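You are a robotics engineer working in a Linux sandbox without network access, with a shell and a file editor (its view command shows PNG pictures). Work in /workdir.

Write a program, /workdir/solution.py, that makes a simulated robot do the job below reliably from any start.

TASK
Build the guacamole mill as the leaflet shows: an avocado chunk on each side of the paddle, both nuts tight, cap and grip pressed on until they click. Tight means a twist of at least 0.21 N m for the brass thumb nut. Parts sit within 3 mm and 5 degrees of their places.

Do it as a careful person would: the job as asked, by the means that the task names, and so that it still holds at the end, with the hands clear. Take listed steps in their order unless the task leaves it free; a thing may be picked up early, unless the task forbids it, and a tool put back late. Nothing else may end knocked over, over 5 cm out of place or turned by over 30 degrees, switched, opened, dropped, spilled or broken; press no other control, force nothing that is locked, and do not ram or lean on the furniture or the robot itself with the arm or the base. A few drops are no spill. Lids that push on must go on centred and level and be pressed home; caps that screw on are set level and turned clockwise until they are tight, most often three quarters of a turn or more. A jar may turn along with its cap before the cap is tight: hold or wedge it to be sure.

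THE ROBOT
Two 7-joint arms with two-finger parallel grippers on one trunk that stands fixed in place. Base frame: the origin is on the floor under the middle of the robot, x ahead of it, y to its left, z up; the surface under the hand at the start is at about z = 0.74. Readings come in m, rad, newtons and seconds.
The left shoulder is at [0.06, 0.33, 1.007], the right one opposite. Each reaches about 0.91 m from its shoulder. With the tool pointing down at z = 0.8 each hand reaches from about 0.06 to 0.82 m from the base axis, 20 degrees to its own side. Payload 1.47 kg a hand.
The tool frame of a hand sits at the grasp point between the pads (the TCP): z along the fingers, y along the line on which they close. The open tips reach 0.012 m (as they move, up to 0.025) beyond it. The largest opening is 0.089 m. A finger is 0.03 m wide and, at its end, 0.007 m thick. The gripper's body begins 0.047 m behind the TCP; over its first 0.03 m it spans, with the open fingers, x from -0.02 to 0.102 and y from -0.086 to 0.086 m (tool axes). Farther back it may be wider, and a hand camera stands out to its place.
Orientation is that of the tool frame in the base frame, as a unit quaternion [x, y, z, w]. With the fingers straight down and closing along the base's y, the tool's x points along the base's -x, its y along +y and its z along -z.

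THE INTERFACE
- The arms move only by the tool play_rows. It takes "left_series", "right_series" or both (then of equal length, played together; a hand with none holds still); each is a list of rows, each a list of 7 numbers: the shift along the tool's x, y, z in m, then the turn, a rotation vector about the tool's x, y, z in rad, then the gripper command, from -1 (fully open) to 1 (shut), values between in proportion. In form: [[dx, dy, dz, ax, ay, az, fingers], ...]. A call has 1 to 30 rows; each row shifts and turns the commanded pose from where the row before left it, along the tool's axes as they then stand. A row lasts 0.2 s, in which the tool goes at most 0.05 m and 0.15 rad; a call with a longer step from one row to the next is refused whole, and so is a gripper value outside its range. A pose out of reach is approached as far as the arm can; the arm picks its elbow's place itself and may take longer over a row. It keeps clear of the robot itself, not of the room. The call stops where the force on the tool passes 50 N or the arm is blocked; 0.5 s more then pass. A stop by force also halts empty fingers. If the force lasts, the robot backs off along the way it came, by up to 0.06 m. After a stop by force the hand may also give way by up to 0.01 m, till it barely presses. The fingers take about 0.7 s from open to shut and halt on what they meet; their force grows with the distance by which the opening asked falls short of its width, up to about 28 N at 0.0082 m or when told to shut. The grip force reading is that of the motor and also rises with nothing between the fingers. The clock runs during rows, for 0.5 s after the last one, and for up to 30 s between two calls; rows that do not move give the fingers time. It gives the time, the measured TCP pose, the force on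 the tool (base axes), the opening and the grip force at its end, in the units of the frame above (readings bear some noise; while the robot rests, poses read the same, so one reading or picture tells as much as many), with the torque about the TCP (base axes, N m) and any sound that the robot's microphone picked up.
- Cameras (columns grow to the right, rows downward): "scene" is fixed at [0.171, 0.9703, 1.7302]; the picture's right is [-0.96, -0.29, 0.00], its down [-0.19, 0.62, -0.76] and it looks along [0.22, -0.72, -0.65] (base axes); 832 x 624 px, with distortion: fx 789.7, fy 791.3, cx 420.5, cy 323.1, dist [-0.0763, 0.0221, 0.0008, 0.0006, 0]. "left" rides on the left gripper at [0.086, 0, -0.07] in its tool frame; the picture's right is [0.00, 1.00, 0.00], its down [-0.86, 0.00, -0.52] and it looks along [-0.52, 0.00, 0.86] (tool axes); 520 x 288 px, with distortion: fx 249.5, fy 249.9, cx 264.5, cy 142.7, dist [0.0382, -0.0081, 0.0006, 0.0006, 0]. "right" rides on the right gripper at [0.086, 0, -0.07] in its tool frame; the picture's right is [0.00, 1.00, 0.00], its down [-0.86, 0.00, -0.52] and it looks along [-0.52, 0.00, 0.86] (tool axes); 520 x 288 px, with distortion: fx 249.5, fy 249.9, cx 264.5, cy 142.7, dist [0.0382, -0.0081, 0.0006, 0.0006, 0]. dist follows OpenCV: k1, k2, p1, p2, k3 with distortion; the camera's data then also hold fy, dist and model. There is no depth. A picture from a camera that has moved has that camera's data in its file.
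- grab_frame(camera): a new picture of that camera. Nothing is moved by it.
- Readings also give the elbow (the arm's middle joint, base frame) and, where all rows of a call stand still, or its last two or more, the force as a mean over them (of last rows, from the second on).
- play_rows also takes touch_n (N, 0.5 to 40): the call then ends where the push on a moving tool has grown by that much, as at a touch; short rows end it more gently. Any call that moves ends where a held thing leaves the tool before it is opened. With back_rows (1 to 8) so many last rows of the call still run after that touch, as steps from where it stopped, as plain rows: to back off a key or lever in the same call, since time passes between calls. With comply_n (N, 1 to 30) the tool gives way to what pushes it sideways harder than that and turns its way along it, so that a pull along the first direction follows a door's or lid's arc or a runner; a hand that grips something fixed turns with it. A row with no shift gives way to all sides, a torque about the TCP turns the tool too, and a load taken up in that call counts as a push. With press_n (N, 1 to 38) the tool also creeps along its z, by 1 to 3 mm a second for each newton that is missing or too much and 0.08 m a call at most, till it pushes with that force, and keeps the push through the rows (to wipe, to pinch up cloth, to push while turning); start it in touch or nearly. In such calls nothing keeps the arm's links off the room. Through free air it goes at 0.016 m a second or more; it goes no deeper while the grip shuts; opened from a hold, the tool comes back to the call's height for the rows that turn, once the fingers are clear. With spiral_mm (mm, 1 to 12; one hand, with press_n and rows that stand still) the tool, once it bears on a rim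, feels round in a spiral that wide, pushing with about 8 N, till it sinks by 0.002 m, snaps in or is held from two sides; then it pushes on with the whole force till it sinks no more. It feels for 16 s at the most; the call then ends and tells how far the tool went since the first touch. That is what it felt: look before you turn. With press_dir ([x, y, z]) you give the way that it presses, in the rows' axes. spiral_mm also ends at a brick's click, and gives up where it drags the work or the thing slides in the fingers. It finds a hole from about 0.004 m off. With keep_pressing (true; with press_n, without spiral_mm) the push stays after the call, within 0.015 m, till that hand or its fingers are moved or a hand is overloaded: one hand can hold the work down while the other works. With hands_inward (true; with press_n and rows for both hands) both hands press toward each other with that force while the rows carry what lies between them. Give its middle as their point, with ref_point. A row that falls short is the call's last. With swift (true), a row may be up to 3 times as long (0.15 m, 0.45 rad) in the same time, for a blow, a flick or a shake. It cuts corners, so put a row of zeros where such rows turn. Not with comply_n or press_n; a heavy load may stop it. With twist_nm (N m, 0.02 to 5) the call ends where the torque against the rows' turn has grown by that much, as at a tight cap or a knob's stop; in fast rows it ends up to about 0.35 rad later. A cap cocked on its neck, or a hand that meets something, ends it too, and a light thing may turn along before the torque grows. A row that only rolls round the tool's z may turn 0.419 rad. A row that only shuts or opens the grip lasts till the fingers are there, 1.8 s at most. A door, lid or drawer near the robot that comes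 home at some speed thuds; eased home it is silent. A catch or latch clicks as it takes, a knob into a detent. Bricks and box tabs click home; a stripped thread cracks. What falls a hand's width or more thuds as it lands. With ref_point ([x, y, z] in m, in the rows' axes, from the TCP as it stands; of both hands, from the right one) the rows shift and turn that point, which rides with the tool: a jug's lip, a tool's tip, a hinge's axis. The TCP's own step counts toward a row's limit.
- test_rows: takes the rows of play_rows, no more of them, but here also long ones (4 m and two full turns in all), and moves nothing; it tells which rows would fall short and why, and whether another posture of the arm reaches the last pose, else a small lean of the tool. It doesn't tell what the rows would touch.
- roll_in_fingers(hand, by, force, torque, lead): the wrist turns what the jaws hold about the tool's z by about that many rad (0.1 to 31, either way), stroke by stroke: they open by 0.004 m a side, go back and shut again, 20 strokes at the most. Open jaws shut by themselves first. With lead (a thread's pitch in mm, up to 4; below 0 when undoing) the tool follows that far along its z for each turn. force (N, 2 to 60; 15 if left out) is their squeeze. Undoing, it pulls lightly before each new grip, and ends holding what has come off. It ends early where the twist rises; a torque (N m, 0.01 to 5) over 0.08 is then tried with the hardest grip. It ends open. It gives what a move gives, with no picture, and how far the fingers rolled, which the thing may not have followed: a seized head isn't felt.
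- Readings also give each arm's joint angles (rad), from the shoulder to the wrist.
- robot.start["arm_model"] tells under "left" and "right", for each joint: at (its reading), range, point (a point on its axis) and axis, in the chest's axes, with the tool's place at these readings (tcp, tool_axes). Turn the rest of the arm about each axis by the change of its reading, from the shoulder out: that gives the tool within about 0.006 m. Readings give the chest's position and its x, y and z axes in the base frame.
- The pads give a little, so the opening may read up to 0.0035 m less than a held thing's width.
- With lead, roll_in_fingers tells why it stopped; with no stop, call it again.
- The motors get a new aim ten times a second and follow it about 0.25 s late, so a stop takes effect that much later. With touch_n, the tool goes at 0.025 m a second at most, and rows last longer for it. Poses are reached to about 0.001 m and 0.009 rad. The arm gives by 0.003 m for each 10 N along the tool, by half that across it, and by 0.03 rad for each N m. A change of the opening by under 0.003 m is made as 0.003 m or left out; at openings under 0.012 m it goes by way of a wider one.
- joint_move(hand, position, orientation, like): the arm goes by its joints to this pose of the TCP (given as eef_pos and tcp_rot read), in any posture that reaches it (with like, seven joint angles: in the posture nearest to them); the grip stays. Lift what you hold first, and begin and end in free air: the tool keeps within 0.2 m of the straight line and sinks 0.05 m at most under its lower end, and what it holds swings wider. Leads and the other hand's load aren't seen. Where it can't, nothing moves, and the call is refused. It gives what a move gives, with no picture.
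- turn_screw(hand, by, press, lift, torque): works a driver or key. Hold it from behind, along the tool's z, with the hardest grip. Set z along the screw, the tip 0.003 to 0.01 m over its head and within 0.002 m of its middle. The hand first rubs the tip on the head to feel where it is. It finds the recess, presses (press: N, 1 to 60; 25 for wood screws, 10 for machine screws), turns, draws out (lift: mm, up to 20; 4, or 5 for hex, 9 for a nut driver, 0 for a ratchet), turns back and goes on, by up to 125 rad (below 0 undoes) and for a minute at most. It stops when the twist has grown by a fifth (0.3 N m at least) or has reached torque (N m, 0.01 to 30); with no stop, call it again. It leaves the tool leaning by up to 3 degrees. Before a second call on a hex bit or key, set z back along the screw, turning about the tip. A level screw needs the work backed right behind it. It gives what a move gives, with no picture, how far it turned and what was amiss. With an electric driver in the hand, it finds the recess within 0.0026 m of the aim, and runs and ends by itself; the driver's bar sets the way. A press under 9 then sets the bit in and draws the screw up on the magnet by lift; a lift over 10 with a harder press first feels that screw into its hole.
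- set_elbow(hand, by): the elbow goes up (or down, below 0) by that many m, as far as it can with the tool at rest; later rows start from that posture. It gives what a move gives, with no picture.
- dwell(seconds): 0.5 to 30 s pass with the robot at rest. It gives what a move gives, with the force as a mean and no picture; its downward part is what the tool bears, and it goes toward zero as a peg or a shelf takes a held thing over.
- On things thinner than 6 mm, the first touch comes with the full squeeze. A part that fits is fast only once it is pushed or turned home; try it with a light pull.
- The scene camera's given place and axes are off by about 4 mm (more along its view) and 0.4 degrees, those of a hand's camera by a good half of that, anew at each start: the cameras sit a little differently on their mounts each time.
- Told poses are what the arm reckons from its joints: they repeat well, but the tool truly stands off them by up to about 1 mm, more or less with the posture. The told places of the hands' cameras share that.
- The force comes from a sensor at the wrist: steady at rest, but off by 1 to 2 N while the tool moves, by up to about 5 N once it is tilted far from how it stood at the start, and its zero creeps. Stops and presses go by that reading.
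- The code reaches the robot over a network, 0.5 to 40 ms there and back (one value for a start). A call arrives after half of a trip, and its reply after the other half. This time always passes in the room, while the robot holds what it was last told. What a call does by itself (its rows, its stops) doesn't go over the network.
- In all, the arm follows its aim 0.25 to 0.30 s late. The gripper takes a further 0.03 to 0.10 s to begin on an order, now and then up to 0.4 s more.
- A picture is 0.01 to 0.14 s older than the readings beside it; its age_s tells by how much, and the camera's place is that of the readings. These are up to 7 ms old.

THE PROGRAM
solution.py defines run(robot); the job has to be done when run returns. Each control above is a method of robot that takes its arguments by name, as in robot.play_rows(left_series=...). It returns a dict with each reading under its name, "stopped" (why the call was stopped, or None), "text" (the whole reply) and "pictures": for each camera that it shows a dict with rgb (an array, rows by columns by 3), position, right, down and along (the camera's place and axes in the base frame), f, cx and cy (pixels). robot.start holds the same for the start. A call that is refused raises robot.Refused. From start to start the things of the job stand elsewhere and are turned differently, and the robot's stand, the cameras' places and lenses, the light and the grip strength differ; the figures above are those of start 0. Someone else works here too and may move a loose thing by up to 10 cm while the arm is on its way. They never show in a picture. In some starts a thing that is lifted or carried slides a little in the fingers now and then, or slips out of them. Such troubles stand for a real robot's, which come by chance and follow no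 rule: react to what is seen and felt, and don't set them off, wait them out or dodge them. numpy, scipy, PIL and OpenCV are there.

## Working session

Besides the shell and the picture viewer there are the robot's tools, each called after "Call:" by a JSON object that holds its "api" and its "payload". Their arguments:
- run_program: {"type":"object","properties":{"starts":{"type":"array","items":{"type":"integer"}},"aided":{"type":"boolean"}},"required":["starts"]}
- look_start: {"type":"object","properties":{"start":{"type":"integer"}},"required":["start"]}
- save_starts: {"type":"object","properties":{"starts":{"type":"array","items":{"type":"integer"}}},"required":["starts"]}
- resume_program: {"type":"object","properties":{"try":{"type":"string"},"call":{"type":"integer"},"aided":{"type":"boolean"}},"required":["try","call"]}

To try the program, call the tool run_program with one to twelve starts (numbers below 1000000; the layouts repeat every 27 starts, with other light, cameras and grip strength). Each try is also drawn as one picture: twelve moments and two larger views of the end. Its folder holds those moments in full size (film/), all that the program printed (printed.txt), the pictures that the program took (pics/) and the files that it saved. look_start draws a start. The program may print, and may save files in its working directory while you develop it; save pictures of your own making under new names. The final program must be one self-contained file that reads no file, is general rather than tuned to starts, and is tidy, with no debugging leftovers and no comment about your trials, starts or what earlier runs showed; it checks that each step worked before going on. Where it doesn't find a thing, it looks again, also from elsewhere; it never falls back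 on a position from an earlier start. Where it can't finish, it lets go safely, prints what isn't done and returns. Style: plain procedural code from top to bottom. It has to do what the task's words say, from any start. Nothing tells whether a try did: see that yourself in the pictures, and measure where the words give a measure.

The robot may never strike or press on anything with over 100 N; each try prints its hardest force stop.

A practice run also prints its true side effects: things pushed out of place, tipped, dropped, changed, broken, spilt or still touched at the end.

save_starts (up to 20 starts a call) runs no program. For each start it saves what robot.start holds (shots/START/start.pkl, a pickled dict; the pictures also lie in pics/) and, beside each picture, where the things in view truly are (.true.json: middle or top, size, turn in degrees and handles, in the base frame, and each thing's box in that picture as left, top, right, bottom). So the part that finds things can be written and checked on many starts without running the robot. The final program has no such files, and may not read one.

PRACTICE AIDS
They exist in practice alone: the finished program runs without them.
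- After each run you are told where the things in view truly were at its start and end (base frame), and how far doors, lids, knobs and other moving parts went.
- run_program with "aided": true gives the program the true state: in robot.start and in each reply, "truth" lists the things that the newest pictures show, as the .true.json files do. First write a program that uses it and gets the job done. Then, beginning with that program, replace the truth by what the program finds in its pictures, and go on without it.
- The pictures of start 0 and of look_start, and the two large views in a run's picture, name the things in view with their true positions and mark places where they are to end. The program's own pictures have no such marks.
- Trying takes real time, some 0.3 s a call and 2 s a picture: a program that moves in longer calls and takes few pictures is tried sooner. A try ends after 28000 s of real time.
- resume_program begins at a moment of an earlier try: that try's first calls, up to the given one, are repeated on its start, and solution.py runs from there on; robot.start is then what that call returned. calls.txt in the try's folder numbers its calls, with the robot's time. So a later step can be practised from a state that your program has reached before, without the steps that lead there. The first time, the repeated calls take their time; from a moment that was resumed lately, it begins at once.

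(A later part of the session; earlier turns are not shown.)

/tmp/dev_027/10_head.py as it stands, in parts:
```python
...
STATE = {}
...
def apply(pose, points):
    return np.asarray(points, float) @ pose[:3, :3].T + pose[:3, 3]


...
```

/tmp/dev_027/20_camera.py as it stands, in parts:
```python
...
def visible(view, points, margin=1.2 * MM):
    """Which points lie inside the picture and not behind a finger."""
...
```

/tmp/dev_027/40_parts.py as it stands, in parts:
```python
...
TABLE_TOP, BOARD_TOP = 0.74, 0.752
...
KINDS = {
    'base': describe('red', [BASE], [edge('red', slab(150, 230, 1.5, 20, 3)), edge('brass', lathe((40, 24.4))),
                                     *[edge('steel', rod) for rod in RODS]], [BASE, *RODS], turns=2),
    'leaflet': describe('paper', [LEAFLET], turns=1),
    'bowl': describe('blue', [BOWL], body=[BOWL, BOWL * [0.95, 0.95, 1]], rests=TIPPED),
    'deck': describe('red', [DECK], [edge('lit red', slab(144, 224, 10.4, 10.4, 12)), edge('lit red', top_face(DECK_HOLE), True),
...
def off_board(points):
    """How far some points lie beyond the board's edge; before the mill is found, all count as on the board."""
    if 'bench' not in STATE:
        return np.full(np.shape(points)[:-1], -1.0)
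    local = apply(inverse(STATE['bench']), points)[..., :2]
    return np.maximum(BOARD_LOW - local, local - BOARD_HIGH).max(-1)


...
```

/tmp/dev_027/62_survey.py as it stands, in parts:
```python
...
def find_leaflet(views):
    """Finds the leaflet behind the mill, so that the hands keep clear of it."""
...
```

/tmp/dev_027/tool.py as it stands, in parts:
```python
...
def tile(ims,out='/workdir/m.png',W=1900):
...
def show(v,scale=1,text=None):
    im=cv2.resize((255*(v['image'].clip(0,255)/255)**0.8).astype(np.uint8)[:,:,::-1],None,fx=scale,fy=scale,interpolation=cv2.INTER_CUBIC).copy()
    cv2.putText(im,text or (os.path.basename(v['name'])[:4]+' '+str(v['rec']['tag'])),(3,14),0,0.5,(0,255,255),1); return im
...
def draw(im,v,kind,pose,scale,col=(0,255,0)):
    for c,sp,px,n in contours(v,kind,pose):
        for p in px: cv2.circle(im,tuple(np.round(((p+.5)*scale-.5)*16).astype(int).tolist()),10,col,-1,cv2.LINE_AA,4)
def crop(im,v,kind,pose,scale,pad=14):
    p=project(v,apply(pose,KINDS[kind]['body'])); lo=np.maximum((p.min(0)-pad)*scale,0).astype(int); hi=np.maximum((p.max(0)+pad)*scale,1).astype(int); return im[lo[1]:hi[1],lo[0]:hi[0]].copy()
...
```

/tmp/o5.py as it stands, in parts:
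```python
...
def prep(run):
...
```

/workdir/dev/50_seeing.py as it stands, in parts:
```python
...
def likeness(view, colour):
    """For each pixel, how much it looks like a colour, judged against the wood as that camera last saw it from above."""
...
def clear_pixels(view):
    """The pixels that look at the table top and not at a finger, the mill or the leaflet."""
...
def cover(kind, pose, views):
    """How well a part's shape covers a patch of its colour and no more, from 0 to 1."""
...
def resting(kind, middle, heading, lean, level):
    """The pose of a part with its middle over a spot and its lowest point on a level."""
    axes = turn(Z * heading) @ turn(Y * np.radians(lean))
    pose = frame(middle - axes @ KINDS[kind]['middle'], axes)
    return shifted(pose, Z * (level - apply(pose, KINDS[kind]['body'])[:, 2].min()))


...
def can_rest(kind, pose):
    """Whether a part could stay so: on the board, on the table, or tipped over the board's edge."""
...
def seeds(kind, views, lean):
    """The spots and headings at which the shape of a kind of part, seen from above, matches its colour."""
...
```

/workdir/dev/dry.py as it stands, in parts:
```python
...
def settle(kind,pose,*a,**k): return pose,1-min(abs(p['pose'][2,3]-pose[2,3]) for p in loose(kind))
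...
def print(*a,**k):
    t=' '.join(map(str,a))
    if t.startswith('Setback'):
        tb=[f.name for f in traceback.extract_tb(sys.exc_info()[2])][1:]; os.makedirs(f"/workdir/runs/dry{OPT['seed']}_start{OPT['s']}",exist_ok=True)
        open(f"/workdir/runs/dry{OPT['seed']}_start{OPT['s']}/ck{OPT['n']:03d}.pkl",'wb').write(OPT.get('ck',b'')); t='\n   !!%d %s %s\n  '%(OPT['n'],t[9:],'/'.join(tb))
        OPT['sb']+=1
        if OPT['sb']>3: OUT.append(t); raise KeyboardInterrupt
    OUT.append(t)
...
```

```bash
cd /workdir/dev; sed -n 301,560p 70_steps.py
```

```text
        if np.linalg.norm(push_on_part()[:2]) > 1.3:
            break
        go(hand, shifted(start, along * way * MM), stride=0.002)
    held_aside = np.linalg.norm(push_on_part()[:2]) > 1.3
    log('rod', push_on_part(), way)
    if STATE['aim'][hand] is not start:
        go(hand, start, stride=0.002)
    return held_aside


def lower_into(seat):
    """Lowers the held part into its seat. The bridge goes onto the paddle's shaft first, and with it to the rods."""
    held = STATE['held']
    hand, kind, top = held['hand'], held['part']['kind'], max([0.002, *seat['catches']])
    go(hand, *[tool_for(shifted(seat['pose'], Z * (top + height))) for height in (0.016, 0.01)], stride=0.004, touch_n=8)
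    held['weight'] = reading(hand, 'ft_force')
    if 'place' not in seat:
        slide_down(seat, 0 if seat['short'] else -2.5 * MM, 2.5 * MM)
        return
    line_up(seat, top + 3 * MM)
    if kind == 'bridge':
        to_rods = (placed('deck')[0]['pose'] - seat['pose'])[:3, 3] * [1, 1, 0]
        slide_down(seat, 0.043, 0.045)
        line_up(seat, 0.037)
        slide_down(seat, 0.0315, 0.033)
        go(hand, shifted(STATE['aim'][hand], to_rods), stride=0.001)
    end = 0 if seat['short'] else 2 * MM if kind == 'grip' else -6 * MM
    borne = slide_down(seat, end, LOW_ENOUGH.get(kind, 3.5) * MM)
    if end < 0 and not borne or 'spacer' in kind and not is_on_rod():
        raise Setback(f'the {kind} meets nothing where it should go')
    if kind == 'nut' and height_over(seat) < 3 * MM:
        raise Setback('the nut slides down the rod without taking its thread')


def let_go(seat):
    """Opens the fingers a little and draws the hand straight up."""
    held = STATE['held']
    hand, part, pose = held['hand'], held['part'], held_pose()
    felt = is_held() and not seat['short'] and part['kind'] not in ('nut', 'cap', 'grip')
    set_opening(hand, release_opening(held['width']))
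    sag = turn(X * CRANK_SAG * (part['kind'] == 'crank' and 'place' in seat))
    part['pose'] = frame([*pose[:2, 3], seat['pose'][2, 3] - seat['short']], seat['pose'][:3, :3] @ sag)
    part.update(placed='place' in seat, place=seat.get('place'), score=1.0, hand=hand, felt=felt, home=False)
    STATE.update(held=None, plan=None)
    lift(hand, 0.02, stride=0.005)
    lift(hand, max(seat['rise'] - 0.02, 0.001), stride=0.02)


def set_aside(part):
    """Moves a loose part to a free spot where it is easy to take."""
    found, views = close_look(part)
    plan = found and plan_aside(found)
    if not plan:
        raise Setback(f"there is no way to move the {part['kind']} aside")
    log('aside', part['kind'], plan['hand'], round(plan['cost'], 2), plan['opening'])
    take(found, plan, views)
    seat = carry_to(plan['seats'])
    lower_into(seat)
    let_go(seat)


def draw_out():
    """Raises the held part out of the seat for which it was meant, with a wiggle where it binds."""
    hand, seat = STATE['held']['hand'], STATE['held']['seat']
    for _ in range(5):
        rest = seat['rise'] - height_over(seat)
        if rest < 2 * MM or not move(hand, shifted(STATE['aim'][hand], Z * rest), stride=0.004, touch_n=6):
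            return
        wiggle_down(-0.006)


def put_back():
    """Returns the held part to where it was taken."""
    held = STATE['held']
    hand, seat = held['hand'], held['from']
    draw_out()
    check_hold()
    travel(hand, tool_for(shifted(seat['pose'], Z * HOVER)))
    go(hand, tool_for(shifted(seat['pose'], Z * 0.025)), stride=0.008)
    held['weight'] = reading(hand, 'ft_force')
    attempt(slide_down, seat, -MM, 3.5 * MM)
    let_go(seat)


# ---------------------------------------------------------------- making parts fast

def clicked():
    return 'snap' in STATE['heard'] or 'click' in STATE['heard']


def roll(hand, turns, pitch):
    """Turns the nut between the fingers; returns whether the twist has risen to that of a tight nut."""
    reply = command('roll_in_fingers', hand=hand, by=float(turns * 2 * np.pi), force=20, torque=TIGHT, lead=pitch / MM)
    STATE['aim'][hand], stopped = tool_pose(hand), reply['stopped'] or ''
    if 'nothing' in stopped:
        raise Setback('the nut is not between the fingers')
    return 'twist' in stopped


def screw_down(seat):
    """Turns the held nut down its thread till it is tight; one that binds early is backed off and started anew."""
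    hand, backed_off = STATE['held']['hand'], False
    for _ in range(8):
        turns = height_over(seat) / THREAD
        tight = roll(hand, np.clip(turns + 0.3, 1.5, 4.9), THREAD if turns > 0.5 else 0.01 * THREAD)
        log('screwed', round(height_over(seat), 4))
        peek(hand)
        if tight and (height_over(seat) < 2.5 * MM or backed_off):
            return
        if tight:
            backed_off = True
            roll(hand, -1, -THREAD)
    raise Setback('the nut does not get tight')


def press_home():
    """Presses the held cap down till it clicks."""
    hand = STATE['held']['hand']
    for force in (13, 20, 30):
        if not clicked():
            stand_still(hand, 3, press_n=force, press_dir=(-tool_pose(hand)[2, :3]).tolist())
    if not clicked():
        raise Setback('the cap does not click')


def straighten(seat):
    """Turns the held crank to and fro through its play, which brings it and the paddle in line with the bridge."""
    hand, pose = STATE['held']['hand'], held_pose()
    heading = wrap(heading_of(placed('bridge')[0]['pose']), np.pi)
    off = heading - heading_of(pose)
    go(hand, *[nudged(STATE['aim'][hand], pose[:3, 3], np.eye(3), [0, 0, 0, 0, 0, off + side * np.copysign(CRANK_PLAY, off)])
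               for side in (1, -1, 0)], stride=0.001)
    seat['pose'][:3, :3] = placed('paddle')[0]['pose'][:3, :3] = turn(Z * heading)


def fasten(seat):
    """Screws down the held nut, straightens the held crank or presses on the held cap."""
    part = STATE['held']['part']
    if part['kind'] == 'nut':
        screw_down(seat)
    elif part['kind'] == 'crank':
        straighten(seat)
    elif part['kind'] == 'cap':
        press_home()
    part['fast'] = part['kind'] == 'nut' or clicked()


def plan_squeeze():
    """The hand and the level tool pose with one finger under the crank's end and the other over the grip."""
    place, points = places('grip')[0], obstacles(*placed('crank'), *placed('grip'))
    ways = [turn(Z * np.radians(heading)) @ place[:3, 0] for heading in (0, -10, 10, -20, 20, -30, 30, -40, 40)]
    goals = [frame(apply(place, [0, aside, 0.014]) - way * (tip_reach(SQUEEZE_OPENING) - 0.007), np.c_[np.cross(up, way), up, way])
             for way in ways for aside in (0.005, 0.008) for up in (Z, -Z)]
    gaps = np.array([min(gap_to(points, goal @ frame(-Z * back), hand_boxes(SQUEEZE_OPENING)) for back in (0, 0.01, 0.02))
                     for goal in goals])
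    plans = []
    for rank, hand in enumerate(HANDS):
        costs = judge(hand, [goal @ frame(-Z * 0.05) for goal in goals], [SQUEEZE_OPENING], obstacles(), 0.04)
        costs[(gaps < MM) | ~postures(hand, goals)[1]] = np.inf
        costs += np.arange(len(goals)) / 30 + rank
        plans.append((costs.min(), hand, goals[costs.argmin()]))
    cost, hand, goal = min(plans, key=lambda plan: plan[0])
    if not np.isfinite(cost):
        raise Setback('no hand gets round the end of the crank')
    return hand, goal


def squeeze_grip(part):
    """Presses the grip onto its pin between two fingers, since the crank would give way to a push from above."""
    hand, goal = plan_squeeze()
    travel(hand, goal @ frame(-Z * 0.05))
    set_opening(hand, SQUEEZE_OPENING)
    go(hand, goal @ frame(-Z * 0.027), stride=0.008)
    go(hand, shifted(STATE['aim'][hand], Z * (goal[2, 3] - tool_pose(hand)[2, 3])))
    STATE['heard'] = ''
    if not move(hand, STATE['aim'][hand] @ frame(Z * 0.027), stride=0.003, touch_n=2.5):
        peek(hand)
        set_opening(hand, 0)
        stand_still(hand, 3)
        peek(hand)
        set_opening(hand, SQUEEZE_OPENING)
    go(hand, STATE['aim'][hand] @ frame(-Z * 0.05), stride=0.005)
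    part['fast'], placed('crank')[0]['home'] = clicked(), False
    if not part['fast']:
        raise Setback('the grip does not click')


# ---------------------------------------------------------------- looking at the mill

def uncovered(part, view):
    """A picture with the outlines of the parts that sit over a placed part."""
    later = [*PLACES][['base', *PLACES].index(part['kind']):]
    above = [other for kind in later if kind not in ('paddle', 'sieve') for other in placed(kind)]
    return {**view, 'hidden': [outline(view, corners(body_of(other)))[3] for other in above]}


def carry_along(part, pose):
    """Gives a placed part a new pose. The plates go with the rods, so all that is built moves with them;
    cap and grip move with the crank."""
    change = pose @ inverse(part['pose'])
    along = ['base', *PLACES] if part['kind'] in ('base', 'deck', 'bridge') else ['cap', 'grip'] * (part['kind'] == 'crank')
    for other in STATE['parts']:
        if other is part or other['placed'] and other['kind'] in along:
            other['pose'] = change @ other['pose']


def measure(part, view):
    """Finds where a placed part sits; returns the share of its outline that shows."""
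    spin = 4 if KINDS[part['kind']]['turns'] < 3 else 0.01
    if part['kind'] == 'paddle' and placed('bridge'):
        pose, share = fit('shaft', part['pose'], [view], (2, 2, 0.01), (0.01, 0.01, 0.01), reaches=(5, 3, 2))
    else:
        doubt = [uncovered(part, view)], (3, 3, 0.2), (0.02, 0.02, spin)
        pose, share = fit(part['kind'], part['pose'], *doubt, reaches=(8, 5, 3, 2))
        if share < 0.4 and part['kind'] in ('paddle', 'crank'):
            guesses = [nudged(part['pose'], part['pose'][:3, 3], np.eye(3), np.r_[np.zeros(5), np.radians(angle)])
                       for angle in range(-176, 180, 8)]
            turned = max((fit(part['kind'], guess, *doubt) for guess in guesses), key=lambda fitted: fitted[1])
            pose, share = turned if turned[1] > share + 0.2 else (pose, share)
    log('measure', part['kind'], round(share, 2), pose[:3, 3], pose[:3, 3] - part['pose'][:3, 3], round(np.degrees(heading_of(pose)), 1))
    if share > SEEN:
        carry_along(part, pose)
        part['seen by'] = view['hand']
    return share


def find_mill_again(plate, view):
    """Searches a picture for the mill's big plate round where it was. A part that was let go last may have stayed behind."""
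    fresh = [(part, part['pose']) for part in placed('bowl') + placed('chunk') if not part['home']]
    shifts, doubt, found = np.linspace(-0.105, 0.105, 7), ((20, 20, 0.2), (0.02, 0.02, 8)), [(plate['pose'], 0.45)]
    guesses = [nudged(plate['pose'], plate['pose'][:3, 3], np.eye(3), [x, y, 0, 0, 0, spin])
               for x in shifts for y in shifts for spin in np.radians(np.linspace(-48, 48, 9))]
    rough = [fit(plate['kind'], guess, [view], *doubt, reaches=(16, 6)) for guess in guesses]
    for guess, _ in sorted(rough, key=lambda fitted: -fitted[1])[:30]:
        carry_along(plate, guess)
        found.append(fit(plate['kind'], guess, [uncovered(plate, view)], *doubt))
    carry_along(plate, max(found, key=lambda fitted: fitted[1])[0])
    log('mill again', round(max(f[1] for f in found), 2), plate['pose'][:3, 3] - found[0][0][:3, 3], round(np.degrees(heading_of(plate['pose'])), 1))
    for part, before in fresh:
        part['pose'] = max(part['pose'], before, key=lambda pose: fit(part['kind'], pose, [view], (3, 3, 1), (1, 1, 3))[1])


def inspect(hand, kinds, heading=0):
    """Looks at the mill from above; measures its plates, the paddle or the crank, and the placed parts of some kinds."""
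    plate = (placed('deck') or placed('base'))[0]
    for count in range(3):
        view = view_of(apply((placed('bridge') or [plate])[0]['pose'], Z * 0.02), 0.22, heading + AHEAD, hand)
        plate['score'] = measure(plate, view)
        if plate['score'] > 0.55:
            break
        if count == 2:
            raise Setback('the mill is not to be seen where it was')
        find_mill_again(plate, view_of(apply(plate['pose'], Z * 0.02), 0.36, count * np.pi / 2 + AHEAD, hand))
    kinds = {*kinds, 'bridge', 'crank' if placed('crank') else 'paddle'} - {plate['kind']}
    for kind in sorted(kinds, key=['base', 'bridge', *PLACES].index):
        for part in placed(kind):
            part['score'] = measure(part, view)
```

```bash
cd /workdir; cat /tmp/o5.py; echo ------; cat /tmp/o9.py; echo -----; cat /tmp/p2.py; echo ----; cat /tmp/c1.py; echo ----; cat dev/tool.py | head -80; cat dev/sub.py dev/build.sh
```

```text
exec(open('/tmp/c1.py').read())
import re
def survey_views(run):
    L=[int(m[1]) for m in re.finditer(r'#(\d+) look',open(f'runs/{run}/log.txt').read())]
    V=[]
    for n in L:
        v=load(f'runs/{run}/v{n:03d}.pkl')
        if len(v['rec']['parts'])<=1: V.append(v)
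    return V
def prep(run):
    V=survey_views(run); STATE.pop('bench',None); get_ready(Fake(int(run.split('start')[1])%27))
    STATE['parts']=V[-1]['rec']['parts']; STATE['bench']=V[-1]['rec']['bench']
    for v in V: likeness(v,'red')
    T=[]
    for v in V:
        for t in v['rec']['truth'] or []:
            if t['name'] in NAMES and not any(u['name']==t['name'] and np.linalg.norm(np.subtract(u['centre'],t['centre']))<0.012 for u in T): T.append(t)
    return V,T
if __name__=='__main__':
  ims=[]
  for d in sorted(glob.glob('runs/029_*')):
    V,T=prep(d[5:]); p=[true_pose(t)[1] for t in T if t['name']=='steel hopper'][0]; o=''
    p=fit('hopper',p,V,(2,2,0.3),(.1,.1,.1))[0]
    for v in V:
        vis=sample(clear_pixels(v),project(v,apply(p,KINDS['hopper']['body']))[None]).mean()
        if vis>0.1:
            o+=' | vis %.2f sh %.2f cov %.2f'%(vis,fit('hopper',p,[v],(.1,.1,.1),(.1,.1,.1),reaches=(2,))[1],cover('hopper',p,[v]))
            if vis>0.8 and d[-2:] in('75','78','76','71'):
                im=show(v,3); g=cv2.resize((255*likeness(v,'grey')).astype(np.uint8),None,fx=3,fy=3); g=np.dstack([g]*3).copy(); draw(g,v,'hopper',p,3); ims+=[crop(im,v,'hopper',p,3),crop(g,v,'hopper',p,3)]
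    print(d[-2:],'%.2f'%settle('hopper',p,V)[1],o)
  tile(ims,W=1600)
------
exec(open('/tmp/o5.py').read().split("if __name__")[0])
import time
def free(kind,spot,views,leans=(0,45,90,135)):
    out=[]
    for lean in leans:
        for h in np.arange(8 if lean else 1)*np.pi/4:
            axes=turn(Z*h)@turn(Y*np.radians(lean)); g=frame(spot-axes@KINDS[kind]['middle'],axes)
            p,s=fit(kind,g,views,(6,6,8),(20,20,20),reaches=(10,6,3,2)); p,s=fit(kind,p,views,(3,3,3),(8,8,8),reaches=(3,2))
            out.append((sharpness(kind,p,views),cover(kind,p,views),s,p))
    return sorted(out,key=lambda o:-o[0])
V=[at('029_start75',n) for n in (30,32,40)]
print([v['eye'][:3,2] for v in V])
for VV in (V,V[1:],V[2:]):
    t=time.time(); R=free('grip',np.array([0.281,-0.023,0.7575]),VV); print(time.time()-t)
    for k,c,s,p in R[:4]: print('%.2f %.2f %.2f'%(k,c,s),apply(p,KINDS['grip']['middle']),p[:3,2],round(lean_of(p)),apply(p,KINDS['grip']['body'])[:,2].min().round(4))
p=[p for p in STATE['parts'] if p['kind']=='grip'][0]['pose']; print('rest',sharpness('grip',p,V),cover('grip',p,V))
V,T=prep('029_start58'); find_leaflet(V); print(STATE['parts'][-1]['pose'][:3,3],STATE['bench'][:3,3])
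for v in V: v.pop('clear',None)
print([(s[0].round(3),round(s[1],2)) for s in seeds('long spacer',V,90)])
p=resting('long spacer',np.array([0.607,-0.086,0.755]),0,90,TABLE_TOP); print(can_rest('long spacer',p),cover('long spacer',p,V)); q,s=settle('long spacer',p,V); print(s,q[:3,3],can_rest('long spacer',q),overlap({'kind':'long spacer','pose':q},STATE['parts'][-1]))
for k,c,s,p in free('long spacer',np.array([0.607,-0.086,0.755]),V,(90,))[:2]: print('%.2f %.2f %.2f'%(k,c,s),apply(p,KINDS['long spacer']['middle']),p[:3,2],round(lean_of(p)))
-----
exec(open('/tmp/o5.py').read().split("if __name__")[0])
V,T=prep('029_start58'); find_leaflet(V)
for v in V: v.pop('clear',None)
print([(s[0].round(3),round(s[1],2)) for s in seeds('long spacer',V,0)])
p=resting('long spacer',np.array([0.315,-0.42,0.789]),0,0,BOARD_TOP); print(can_rest('long spacer',p),cover('long spacer',p,V),[round(cover('long spacer',p,[v]),2) for v in V]); q,s=settle('long spacer',p,V); print(s,q[:3,3])
for f in sightings('long spacer',V): print(round(f['score'],2),middle_of(f),lean_of(f['pose']))
ims=[]
for v in V:
    if visible(v,apply(p,KINDS['long spacer']['body'])).mean()>0.3:
        im=show(v,3); g=np.dstack([cv2.resize((255*likeness(v,'black')*(0.5+0.5*clear_pixels(v))).astype(np.uint8),None,fx=3,fy=3)]*3).copy(); draw(g,v,'long spacer',p,3); ims+=[crop(im,v,'long spacer',p,3,40),crop(g,v,'long spacer',p,3,40)]
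tile(ims,W=1500)
----
exec(open('/workdir/dev/z.py').read())
def ck(run,n):
    d=pickle.load(open(f'/workdir/runs/{run}/ck{n:03d}.pkl','rb'))
    get_ready(Fake(int(run.split('start')[1])%27)); STATE['robot'].start.update(d.pop('start')); STATE.update(d)
    for p in STATE['parts']: print('%-13s'%p['kind'],p['placed'],middle_of(p),'lean %.0f hd %.0f'%(lean_of(p['pose']),np.degrees(heading_of(p['pose']))),round(p['score'],2))
----
import sys,pickle,glob,json,os
for f in sorted(glob.glob('/workdir/dev/[1-7][0-9]_*.py')): exec(compile(open(f).read(),f,'exec'))
np.set_printoptions(precision=4,suppress=True,linewidth=170)
log=peek=lambda *a: None
STATE['wood']={}
def start_mount(s,h):
    st=pickle.load(open(f'/workdir/shots/{s}/start.pkl','rb'))
    return calibrate([make_view(h,st['pictures'][h],0.089,CAMERA_MOUNT)])
def oldview(run,name,s,h,w=0.089):
    return make_view(pickle.load(open(f'/workdir/runs/{run}/{name}.pkl','rb')),w,start_mount(s,h))
def rectify(v,o,a,b,ra,rb,res,grid=0.005):
    A,B=np.meshgrid(np.arange(ra[0],ra[1],res),np.arange(rb[1],rb[0],-res))
    uv=project(v,np.array(o)+A[...,None]*np.array(a)+B[...,None]*np.array(b)).astype(np.float32)
    im=cv2.remap(v['image'],uv[...,0],uv[...,1],cv2.INTER_CUBIC)
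    im=(255*(im.clip(0,255)/255)**0.8).astype(np.uint8)[:,:,::-1].copy(); ov=im.copy()
    for k in range(-60,61):
        col=(0,0,255) if k==0 else (255,0,0) if k%2==0 else (255,255,0)
        c=int(round((k*grid-ra[0])/res)); cv2.line(ov,(c,0),(c,im.shape[0]),col,1)
        c=int(round((rb[1]-k*grid)/res)); cv2.line(ov,(0,c),(im.shape[1],c),col,1)
    return cv2.addWeighted(im,0.65,ov,0.35,0)
def side(v,o,ra,rb,res,grid=0.005):
    d=unit((np.array(o)-v['eye'][:3,3])*[1,1,0]); return rectify(v,o,np.cross(d,Z),Z,ra,rb,res,grid)
def tile(ims,out='/workdir/m.png',W=1900):
    rows=[[]];x=0
    for i in ims:
        if x+i.shape[1]>W and rows[-1]: rows.append([]);x=0
        rows[-1].append(i);x+=i.shape[1]+4
    H=sum(max(i.shape[0] for i in r)+4 for r in rows);Wd=max(sum(i.shape[1]+4 for i in r) for r in rows);O=np.zeros((H,Wd,3),np.uint8);y=0
    for r in rows:
        x=0
        for i in r: O[y:y+i.shape[0],x:x+i.shape[1]]=i;x+=i.shape[1]+4
        y+=max(i.shape[0] for i in r)+4
    cv2.imwrite(out,O)
class Fake:
    class Refused(Exception): pass
    def __init__(s,n): s.start=pickle.load(open(f'/workdir/shots/{n}/start.pkl','rb'))
def load(path):
    d=pickle.load(open(path,'rb')); v=make_view(d['hand'],d['pic'],d['width'] if d['width'] is not None else 0.089,d['mount']); v['rec']=d; v['name']=path; v['hand']=d['hand']; return v
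def views(run): return [load(f) for f in sorted(glob.glob(f'/workdir/runs/{run}/v*.pkl'))]
def show(v,scale=1,text=None):
    im=cv2.resize((255*(v['image'].clip(0,255)/255)**0.8).astype(np.uint8)[:,:,::-1],None,fx=scale,fy=scale,interpolation=cv2.INTER_CUBIC).copy()
    cv2.putText(im,text or (os.path.basename(v['name'])[:4]+' '+str(v['rec']['tag'])),(3,14),0,0.5,(0,255,255),1); return im
def tri(*pairs):
    A=np.zeros((3,3));B=np.zeros(3)
    for v,px in pairs:
        d=unit(rays(v,px));M=np.eye(3)-np.outer(d,d);A+=M;B+=M@v['eye'][:3,3]
    return np.linalg.solve(A,B)
NAMES={'mill base':'base','little blue bowl':'bowl','hopper deck':'deck','steel hopper':'hopper','sieve disc':'sieve','mashing paddle':'paddle','peeled avocado chunk':'chunk','bearing bridge':'bridge','black crank':'crank','brass thumb nut':'nut','brass shaft cap':'cap','green crank grip':'grip','long spacer':'long spacer','short spacer':'short spacer','mill leaflet':'leaflet'}
def true_pose(t):
    k=NAMES[t['name']]; b=KINDS[k]['body']; c=(b.min(0)+b.max(0))/2
    R=turn(Z*np.radians(t['yaw']+90))
    return k,frame(np.array(t['centre'])-R@c,R)
def draw(im,v,kind,pose,scale,col=(0,255,0)):
    for c,sp,px,n in contours(v,kind,pose):
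        for p in px: cv2.circle(im,tuple(np.round(((p+.5)*scale-.5)*16).astype(int).tolist()),10,col,-1,cv2.LINE_AA,4)
def crop(im,v,kind,pose,scale,pad=14):
    p=project(v,apply(pose,KINDS[kind]['body'])); lo=np.maximum((p.min(0)-pad)*scale,0).astype(int); hi=np.maximum((p.max(0)+pad)*scale,1).astype(int); return im[lo[1]:hi[1],lo[0]:hi[0]].copy()
def surveys():
    out={}
    for s in (0,1,2,5,7,11,12,14):
        out[s]=[]
        for n,h in (('s0','left'),('s1','right'),('s2','right')):
            v=oldview(f'008_start{s}',n,s,h); v['truth']=pickle.load(open(f'/workdir/runs/008_start{s}/{n}.pkl','rb'))['truth']; v['name']=f'{s}{n}'; v['rec']={'tag':''}; out[s].append(v)
    return out
sys.path.insert(0,'/workdir')
def alltruth(s,V=()):
    T={}
    for f in glob.glob(f'/workdir/shots/{s%27}/pics/*.true.json'):
        for t in json.load(open(f))['things']: T[t['name'],tuple(np.round(t['centre'],2))]=t
    for v in V:
        for t in v.get('truth') or []: T[t['name'],tuple(np.round(t['centre'],2))]=t
    return [t for t in T.values() if t['name'] in NAMES]
def compare(parts,T):
    o=''; used=set()
    for p in parts:
        b=KINDS[p['kind']]['body']; c=apply(p['pose'],(b.min(0)+b.max(0))/2)
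        C=[t for t in T if NAMES[t['name']]==p['kind']]
        if not C: o+=' ?%s(%.2f,%s,L%d)'%(p['kind'],p['score'],np.round(c,3),lean_of(p['pose'])); continue
        t=min(C,key=lambda t:np.linalg.norm(c-t['centre'])); e=(c-t['centre'])*1000; used.add(id(t))
        dl=min(lean_of(p['pose']),180-lean_of(p['pose']))-min(t['tilt'],180-t['tilt'])
def sub(f,a,b):
    s=open('/workdir/dev/'+f).read(); assert s.count(a)==1,(f,a,s.count(a)); open('/workdir/dev/'+f,'w').write(s.replace(a,b))
#!/bin/bash
# usage: [CK=runs/x/ckNNN.pkl] build.sh [extra files...]   (no extras = final build)
cd /workdir; cat dev/[1-7][0-9]_*.py "$@" > solution.py
if [ $# -gt 0 ]; then python3 - <<P >> solution.py
import base64,zlib
ck="$CK"
print('\nRESUME =', (base64.b64encode(zlib.compress(open(ck,'rb').read())).decode(), int(ck[-7:-4])) if ck else None)
P
else python3 - <<'P'
import re
s=''.join(l for l in open('solution.py') if not re.match(r'\s*(log|peek)\(',l))
open('solution.py','w').write(re.sub(r'\n{4,}','\n\n\n',s))
P
fi
python3 -m py_compile solution.py && wc -l solution.py; python3 -m pyflakes solution.py 2>/dev/null
```

```bash
cd /workdir; cat dev/dry.py; cat dev/dbg.py; cat dev/z.py | head -70
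```

```text
# kinematic dry run of the whole job with perfect sight:  dry.py layout[:seed[:shove]] ...
exec(open('/workdir/dev/tool.py').read())
import time,copy,traceback
COSTS=[(g,g['cost']) for G in (GRIPS,ROUGH_GRIPS) for L in G.values() for g in L]
OUT=[]; RNG=np.random.default_rng(0); OPT={}
def scene(s):
    P=[]; T=alltruth(s)
    STATE['bench']=[true_pose(t)[1] for t in T if t['name']=='mill base'][0]; STATE['bench'][2,3]=BOARD_TOP
    if STATE['bench'][0,0]<0: STATE['bench']=STATE['bench']@frame(axes=turn(Z*np.pi))
    for t in T:
        k,p=true_pose(t)
        if k=='leaflet' or any(q['kind']==k and np.linalg.norm(middle_of(q)[:2]-t['centre'][:2])<0.008 for q in P): continue
        if k=='base': p=STATE['bench'].copy()
        elif 80<t['tilt']<100: p=resting(k,np.array(t['centre']),np.radians(t['yaw']+180*RNG.integers(2)),90,float(ground(np.array(t['centre']))))
        elif t['tilt']>1:
            C=[resting(k,np.array(t['centre']),h,t['tilt'],TABLE_TOP) for h in np.arange(24)*np.pi/12]
            p=min(C,key=lambda c:-off_board(apply(c,KINDS[k]['middle']+Z*0.05)))
        else: p[2,3]=min([0.752,0.761,0.74],key=lambda z:abs(z-p[2,3]))
        if k!='base' and OPT['seed']: p=shifted(p,[*RNG.normal(0,0.0005,2),0])
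        P.append({'kind':k,'pose':p,'placed':k=='base','score':1})
    STATE['parts']=P
    for p in P:
        length, spots = BATTENS.get(p['kind'], (0, ()))
        STATE['battens'] += [apply(shifted(p['pose'], Z * (BOARD_TOP - p['pose'][2, 3])), slab(length, 12, 0, 9, y=y, spacing=3)) for y in spots]
    P.append({'kind':'leaflet','pose':STATE['bench']@frame([0.17,0.02,-0.012]),'placed':True,'score':1})
    for k in PLACES:
        while sum(p['kind']==k for p in P)<KINDS[k]['count']:
            OUT.append('(no %s)'%k); q={'kind':k,'pose':resting(k,apply(STATE['bench'],[-0.15,-0.25,0]),0,0,BOARD_TOP),'placed':False,'score':1}; P.append(q); shove(q,0.05,0.3)
def shove(part,lo=0.05,hi=0.1):
    group=[p for p in STATE['parts'] if p['placed'] and p['kind']!='leaflet'] if part['placed'] else [part]
    tree=cKDTree(np.vstack([apply(STATE['bench'],FIXTURES),*STATE['battens']*(part['kind'] not in BATTENS),*[body_of(p) for p in STATE['parts'] if not any(p is g for g in group)]]))
    for _ in range(200):
        a=RNG.uniform(0,7); c=middle_of(part); new=nudged(part['pose'],c,np.eye(3),[*(RNG.uniform(lo,hi)*np.array([np.cos(a),np.sin(a)])),0,0,0,RNG.uniform(-.4,.4)])
        ch=new@inverse(part['pose']); pts=np.vstack([apply(ch,body_of(g)) for g in group])
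        if tree.query(pts)[0].min()>0.008 and off_board(apply(new,KINDS[part['kind']]['middle']))<-0.03:
            for g in group: g['pose']=ch@g['pose']
            if part['kind'] in BATTENS and not part['placed']: part['pose'][2,3]=BOARD_TOP+0.009
            OUT.append('[shove %s %s]'%(part['kind'],(1000*(new-inverse(ch)@new)[:2,3]).astype(int))); return
class Dry(Fake):
    def __init__(s,n):
        Fake.__init__(s,n); s.q={h:np.array(s.start[h+'_joint angles']) for h in HANDS}; s.w={h:0.089 for h in HANDS}
        s.pose={h:frame(s.start[h+'_eef_pos'],Rotation.from_quat(s.start[h+'_tcp_rot']).as_matrix()) for h in HANDS}
    def to(s,h,pose,near):
        q,_=postures(h,[pose],np.array(near)); miss=np.linalg.norm(arm_frames(h,q)[0][0,:3,3]-pose[:3,3])
        if miss>0.003: OUT.append('(miss %.3f)'%miss)
        s.q[h],s.pose[h]=q[0],pose
        return {'stopped':None,h+'_eef_pos':pose[:3,3],h+'_tcp_rot':Rotation.from_matrix(pose[:3,:3]).as_quat(),h+'_joint angles':q[0],h+'_width':s.w[h],h+'_gripper_force':20}
    def play_rows(s,left_series=None,right_series=None,**o):
        h='left' if left_series else 'right'; pose=s.pose[h]
        for r in left_series or right_series: pose=pose@frame(r[:3],turn(r[3:6]))
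        s.w[h]=max((1-r[6])/2*0.089,STATE['plan']['grip']['width'] if STATE['plan'] and STATE['plan']['hand']==h else 0)
        return s.to(h,pose,s.q[h])
    def joint_move(s,hand,position,orientation,like): return s.to(hand,frame(position,Rotation.from_quat(orientation).as_matrix()),like)
def calibrate(*a): return CAMERA_MOUNT
def look(hand): return {'hand':hand,'tool':tool_pose(hand)}
def notice(*a,**k): pass
def sharpest_rest(kind,spot,views): return min(loose(kind),key=lambda p:np.linalg.norm(middle_of(p)-spot))['pose']
def right_way_round(part,views): return part['pose']
def fit(kind,pose,*a,**k): return pose,1.0
def settle(kind,pose,*a,**k): return pose,1-min(abs(p['pose'][2,3]-pose[2,3]) for p in loose(kind))
def check_hold(**k): return 1.0
def measure(part,view): part['seen by']=view['hand']; return 1.0
def lower_into(seat): go(STATE['held']['hand'],tool_for(seat['pose'])); OUT[-1]+='@%d'%(seat['short']*1000) if seat['short'] else ''
def slide_down(seat,*a): go(STATE['held']['hand'],tool_for(seat['pose']))
def fasten(seat): STATE['held']['part']['fast']=STATE['held']['part']['kind'] in ('nut','cap')
def clicked(): return True
def seen_at(kind,spot,views): return min(loose(kind),key=lambda p:np.linalg.norm(middle_of(p)-spot))
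def take_stock():
    scene(OPT['s'])
    swing_to('left', PARKED['left'], postures('left', [PARKED['left']])[0][0]); g=overhead([0.5,-0.08,1.22],np.pi/2); swing_to('right',g,postures('right',[g])[0][0]); survey()
_take=take
def take(part,plan,views=()):
    OUT.append('%s%s:%s%.1f'%('' if 'place' in plan['seats'][0] else '>',part['kind'][:3],plan['hand'][0],plan['cost'])); _take(part,plan,views)
def checkpoint(kind):
    OPT['n']+=1
    d={k:v for k,v in STATE.items() if k!='robot'}; d['readings']={k:v for k,v in STATE['readings'].items() if k not in ('pictures','truth','text')}; d['start']={}
    if OPT['n'] in OPT['shoves']:
        L=[p for p in loose(kind) if p['kind']!='paddle' and not is_tipped(p['pose']) and off_board(middle_of(p))<0]; shove(L[0] if L and RNG.random()<0.6 else placed('base')[0])
    OPT['ck']=pickle.dumps(d)
def print(*a,**k):
    t=' '.join(map(str,a))
    if t.startswith('Setback'):
        tb=[f.name for f in traceback.extract_tb(sys.exc_info()[2])][1:]; os.makedirs(f"/workdir/runs/dry{OPT['seed']}_start{OPT['s']}",exist_ok=True)
        open(f"/workdir/runs/dry{OPT['seed']}_start{OPT['s']}/ck{OPT['n']:03d}.pkl",'wb').write(OPT.get('ck',b'')); t='\n   !!%d %s %s\n  '%(OPT['n'],t[9:],'/'.join(tb))
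        OPT['sb']+=1
        if OPT['sb']>3: OUT.append(t); raise KeyboardInterrupt
    OUT.append(t)
def dry(s,seed=0,shoves=0):
    global RNG
    RNG=np.random.default_rng(s+100*seed); OUT.clear(); STATE.clear(); STATE['wood']={}; OPT.update(s=s,seed=seed,n=0,sb=0,shoves=set(RNG.integers(1,30,shoves)))
    for g,c in COSTS: g['cost']=c
    t0=time.time()
    try: run(Dry(s))
    except KeyboardInterrupt: OUT.append('GIVEN UP')
    except Exception: OUT.append(traceback.format_exc())
    sys.stdout.write('%d:%d %.0fs %s\n'%(s,seed,time.time()-t0,' '.join(OUT))); sys.stdout.flush()
if __name__=='__main__':
    for a in sys.argv[1:]: dry(*map(int,a.split(':')))


import pickle as _pk, time as _tm, base64 as _b64, zlib as _zl, traceback as _tb
np.set_printoptions(precision=4, suppress=True, linewidth=200, legacy='1.25') if np.__version__ >= '2' else np.set_printoptions(precision=4, suppress=True, linewidth=200)
_command = command
_LOG = {'n': 0}
class _Enough(Exception): pass
_run = run
def run(robot):
    try: _run(robot)
    except _Enough: print('dev time limit', undone())
def log(*a):
    with open('log.txt', 'a') as f: print('%6.1f' % STATE['readings']['time'], *a, file=f)
def checkpoint(name):
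    if 'tag' not in _LOG:
        for p in STATE['parts']: log(p['kind'], '%.2f' % p['score'], middle_of(p), '%.0f' % lean_of(p['pose']))
    _LOG['tag'] = name
    if STATE['readings']['time'] - _LOG.setdefault('t0', STATE['readings']['time']) > 2000: raise _Enough()
    d = {k: v for k, v in STATE.items() if k not in ('robot', 'readings')}
    d['readings'] = {k: v for k, v in STATE['readings'].items() if k not in ('pictures', 'truth', 'text')}
    d['start'] = {k: STATE['robot'].start[k] for k in ('arm_model', 'chest position')}
    _pk.dump(d, open('ck%03d.pkl' % _LOG['n'], 'wb')); return '===== %s checkpoint %d real %d' % (name, _LOG['n'], _tm.time() % 100000)
def peek(hand):
    look(hand)
_get_ready, _take_stock = get_ready, take_stock
def get_ready(robot):
    _LOG['resumed'] = RESUME and robot.start['time'] > 1
    restore(robot, *RESUME) if _LOG['resumed'] else _get_ready(robot)
def take_stock():
    if not _LOG['resumed']: _take_stock()
def restore(robot, blob, n):
    d = _pk.loads(_zl.decompress(_b64.b64decode(blob)))
    robot.start.update(d.pop('start')); STATE.update({'heard': '', 'wood': {}, 'least gap': 0.0015, 'plan': None, 'failed': collections.Counter(), **d}, robot=robot); _LOG['n'] = n
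def command(name, **k):
    h = k.get('hand') or k.get('camera') or ('left' if 'left_series' in k else 'right')
    _LOG['n'] += 1
    try:
        r = _command(name, **k)
    except Setback as e:
        log('#%d' % _LOG['n'], name, 'REFUSED', e); raise
    if name == 'grab_frame':
        _pk.dump({'pic': r['pictures'][h], 'hand': h, 'width': STATE['readings'].get(h + '_width'), 'mount': STATE['mount'].get(h), 'truth': r.get('truth'), 'tag': _LOG.get('tag'), 'parts': STATE.get('parts'), 'held': STATE.get('held'), 'bench': STATE.get('bench'), 'battens': STATE.get('battens'), 'wood': dict(STATE['wood'])}, open('v%03d.pkl' % _LOG['n'], 'wb'))
        log('#%d' % _LOG['n'], 'look', h)
    elif name != 'dwell':
        o = {a: b for a, b in k.items() if not a.endswith('series') and a not in ('press_dir', 'hand', 'position', 'orientation', 'like')}
        extra = {a: b for a, b in r.items() if not a.startswith(('left_', 'right_', 'chest', 'left j', 'right j')) and a not in ('time', 'text', 'stopped', 'pictures', 'truth')}
        log('#%d' % _LOG['n'], name[:4], h[0], o or '', np.array(r[h + '_eef_pos']), 'F', r[h + '_ft_force'], 'T', r[h + '_ft_torque'], 'w', r[h + '_width'], r[h + '_gripper_force'], (r['stopped'] or '').replace('the force on the tool changed by as much as was asked', 'TOUCH').split('; the commanded')[0][:200], extra or '')
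    return r
exec(open('/workdir/dev/tool.py').read())
import re
def looks(run,a,b):
    return [int(m[1]) for m in re.finditer(r'#(\d+) look',open(f'runs/{run}/log.txt').read()) if a<=int(m[1])<=b]
def zoom(run,n,kind,scale=3,pad=30,model=True):
    v=at(run,n); im=show(v,scale); H=STATE['held']
    P=[(v['tool']@H['pose'] if H and p is H['part'] else p['pose']) for p in STATE['parts'] if p['kind']==kind]
    if model:
        for p in P: draw(im,v,kind,p,scale)
    c=crop(im,v,kind,P[0],scale,pad); cv2.putText(c,str(n),(3,14),0,0.5,(0,255,255),1); return c
```

```bash
cd /workdir; cat > /tmp/p3.py <<'E'
exec(open('/tmp/o5.py').read().split("if __name__")[0])
V,T=prep('029_start58'); find_leaflet(V)
for v in V: v.pop('clear',None)
kind='long spacer'
for spot,angle in seeds(kind,V,90):
    print(spot,angle)
    for lean,level in [r for r in KINDS[kind]['rests'] if r[0]==90]:
        poses=[resting(kind,spot,angle+2*np.pi*k/8,lean,level) for k in range(8)]
        print('  ',level,[(int(can_rest(kind,p)),round(cover(kind,p,V),2)) for p in poses])
        pts=apply(poses[0],KINDS[kind]['body']); print('   off',off_board(pts).min(),off_board(pts).max())
        print('   settle',settle(kind,poses[0],V)[1])
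print(STATE['bench'], STATE['parts'][-1]['pose'])
ims=[]
p=resting('long spacer',np.array([0.607,-0.086,0.755]),0,90,TABLE_TOP)
for v in V:
    if visible(v,apply(p,KINDS['long spacer']['body'])).mean()>0.3:
        im=show(v,3); g=np.dstack([cv2.resize((255*likeness(v,'black')*(0.5+0.5*clear_pixels(v))).astype(np.uint8),None,fx=3,fy=3)]*3).copy(); draw(g,v,'long spacer',p,3); ims+=[crop(im,v,'long spacer',p,3,40),crop(g,v,'long spacer',p,3,40)]
tile(ims,W=1500)
E
python3 /tmp/p3.py
```

```text
[0.278  0.07   0.7578] 1.5707963267948966
   0.752 [(1, np.float64(0.77)), (1, np.float64(0.01)), (1, np.float64(0.01)), (1, np.float64(0.03)), (1, np.float64(0.77)), (1, np.float64(0.01)), (1, np.float64(0.01)), (1, np.float64(0.03))]
   off -0.04725605770232269 -0.027629105094684886
   settle 0.7766862846086058
   0.74 [(0, np.float64(0.61)), (0, np.float64(0.02)), (0, np.float64(0.03)), (0, np.float64(0.04)), (0, np.float64(0.61)), (0, np.float64(0.02)), (0, np.float64(0.03)), (0, np.float64(0.04))]
   off -0.0472563012048918 -0.02762934859725405
   settle 0.6554601414045556
[ 0.602  -0.088   0.7578] 0.0
   0.752 [(0, np.float64(0.68)), (0, np.float64(0.03)), (0, np.float64(-0.0)), (0, np.float64(0.04)), (0, np.float64(0.68)), (0, np.float64(0.03)), (0, np.float64(-0.0)), (0, np.float64(0.04))]
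   off -0.006035394534570818 0.0689676047148695
   settle 0.6518750818189933
   0.74 [(0, np.float64(0.73)), (1, np.float64(0.05)), (1, np.float64(-0.01)), (1, np.float64(0.04)), (0, np.float64(0.73)), (1, np.float64(0.05)), (1, np.float64(-0.01)), (1, np.float64(0.04))]
   off -0.006035151032001709 0.06896784821743861
   settle 0.705101330430576
[0.294  0.226  0.7578] 2.6179938779914944
   0.752 [(1, np.float64(0.16)), (1, np.float64(-0.01)), (1, np.float64(-0.37)), (1, np.float64(-0.03)), (1, np.float64(0.16)), (1, np.float64(-0.01)), (1, np.float64(-0.37)), (1, np.float64(-0.03))]
   off -0.09080079710672026 -0.01603790625717469
   settle 0.1916222361322255
   0.74 [(0, np.float64(0.2)), (0, np.float64(-0.01)), (0, np.float64(-0.33)), (0, np.float64(0.01)), (0, np.float64(0.2)), (0, np.float64(-0.01)), (0, np.float64(-0.33)), (0, np.float64(0.01))]
   off -0.09080104060928937 -0.016038149759743853
   settle 0.21338362670297983
[0.268  0.226  0.7578] 0.5235987755982988
   0.752 [(1, np.float64(0.17)), (1, np.float64(0.0)), (1, np.float64(-0.42)), (1, np.float64(-0.08)), (1, np.float64(0.17)), (1, np.float64(0.0)), (1, np.float64(-0.42)), (1, np.float64(-0.08))]
   off -0.06479774296940796 0.009959039018299476
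   settle 0.2084931401112592
   0.74 [(0, np.float64(0.17)), (0, np.float64(-0.03)), (0, np.float64(-0.35)), (0, np.float64(-0.0)), (0, np.float64(0.17)), (0, np.float64(-0.03)), (0, np.float64(-0.35)), (0, np.float64(-0.0))]
   off -0.06479798647197707 0.00995879551573034
   settle 0.18630931916048454
[0.298  0.346  0.7578] 0.2617993877991494
   0.752 [(1, np.float64(0.18)), (1, np.float64(0.02)), (1, np.float64(-0.02)), (1, np.float64(-0.08)), (1, np.float64(0.18)), (1, np.float64(0.02)), (1, np.float64(-0.02)), (1, np.float64(-0.08))]
   off -0.08689898178539757 -0.018640800584961675
   settle 0.21149476752094326
   0.74 [(0, np.float64(0.23)), (0, np.float64(0.04)), (0, np.float64(-0.02)), (0, np.float64(-0.05)), (0, np.float64(0.23)), (0, np.float64(0.04)), (0, np.float64(-0.02)), (0, np.float64(-0.05))]
   off -0.08689871656485004 -0.01864104408753084
   settle 0.21927037753294903
[ 0.292  -0.428   0.7578] 0.2617993877991494
   0.752 [(1, np.float64(0.33)), (1, np.float64(-0.05)), (1, np.float64(-0.06)), (1, np.float64(0.12)), (1, np.float64(0.33)), (1, np.float64(-0.05)), (1, np.float64(-0.06)), (1, np.float64(0.12))]
   off -0.02047455717981328 0.017894305136406274
   settle 0.36691183365620905
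   0.74 [(0, np.float64(0.34)), (0, np.float64(-0.06)), (0, np.float64(-0.08)), (0, np.float64(0.08)), (0, np.float64(0.34)), (0, np.float64(-0.06)), (0, np.float64(-0.08)), (0, np.float64(0.08))]
   off -0.020474822400360804 0.01789403991585875
   settle 0.3316246613023882
[0.262  0.348  0.7578] 2.6179938779914944
   0.752 [(1, np.float64(0.26)), (1, np.float64(-0.1)), (1, np.float64(-0.04)), (1, np.float64(-0.04)), (1, np.float64(0.26)), (1, np.float64(-0.1)), (1, np.float64(-0.04)), (1, np.float64(-0.04))]
   off -0.05878263077976978 0.01598026006977582
   settle 0.19546657407745766
   0.74 [(0, np.float64(0.24)), (0, np.float64(-0.06)), (0, np.float64(-0.01)), (0, np.float64(-0.01)), (0, np.float64(0.24)), (0, np.float64(-0.06)), (0, np.float64(-0.01)), (0, np.float64(-0.01))]
   off -0.05878287428233889 0.015980016567206684
   settle 0.20202465439395112
[0.24   0.396  0.7578] 1.3089969389957472
   0.752 [(1, np.float64(0.18)), (1, np.float64(-0.11)), (1, np.float64(-0.07)), (1, np.float64(-0.0)), (1, np.float64(0.18)), (1, np.float64(-0.11)), (1, np.float64(-0.07)), (1, np.float64(-0.0))]
   off -0.014614928387954251 0.019780358075145832
   settle 0.18457676819371677
   0.74 [(0, np.float64(0.17)), (0, np.float64(-0.13)), (0, np.float64(-0.06)), (0, np.float64(-0.14)), (0, np.float64(0.17)), (0, np.float64(-0.13)), (0, np.float64(-0.06)), (0, np.float64(-0.14))]
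   off -0.014614663167406727 0.019780114572576696
   settle 0.18051203971946533
[[ 1.      0.0001  0.      0.4655]
 [-0.0001  1.      0.      0.0007]
 [-0.     -0.      1.      0.752 ]
 [ 0.      0.      0.      1.    ]] [[ 0.9964  0.0847  0.0003  0.6513]
 [-0.0847  0.9964  0.     -0.0263]
 [-0.0003 -0.      1.      0.7401]
 [ 0.      0.      0.      1.    ]]
```

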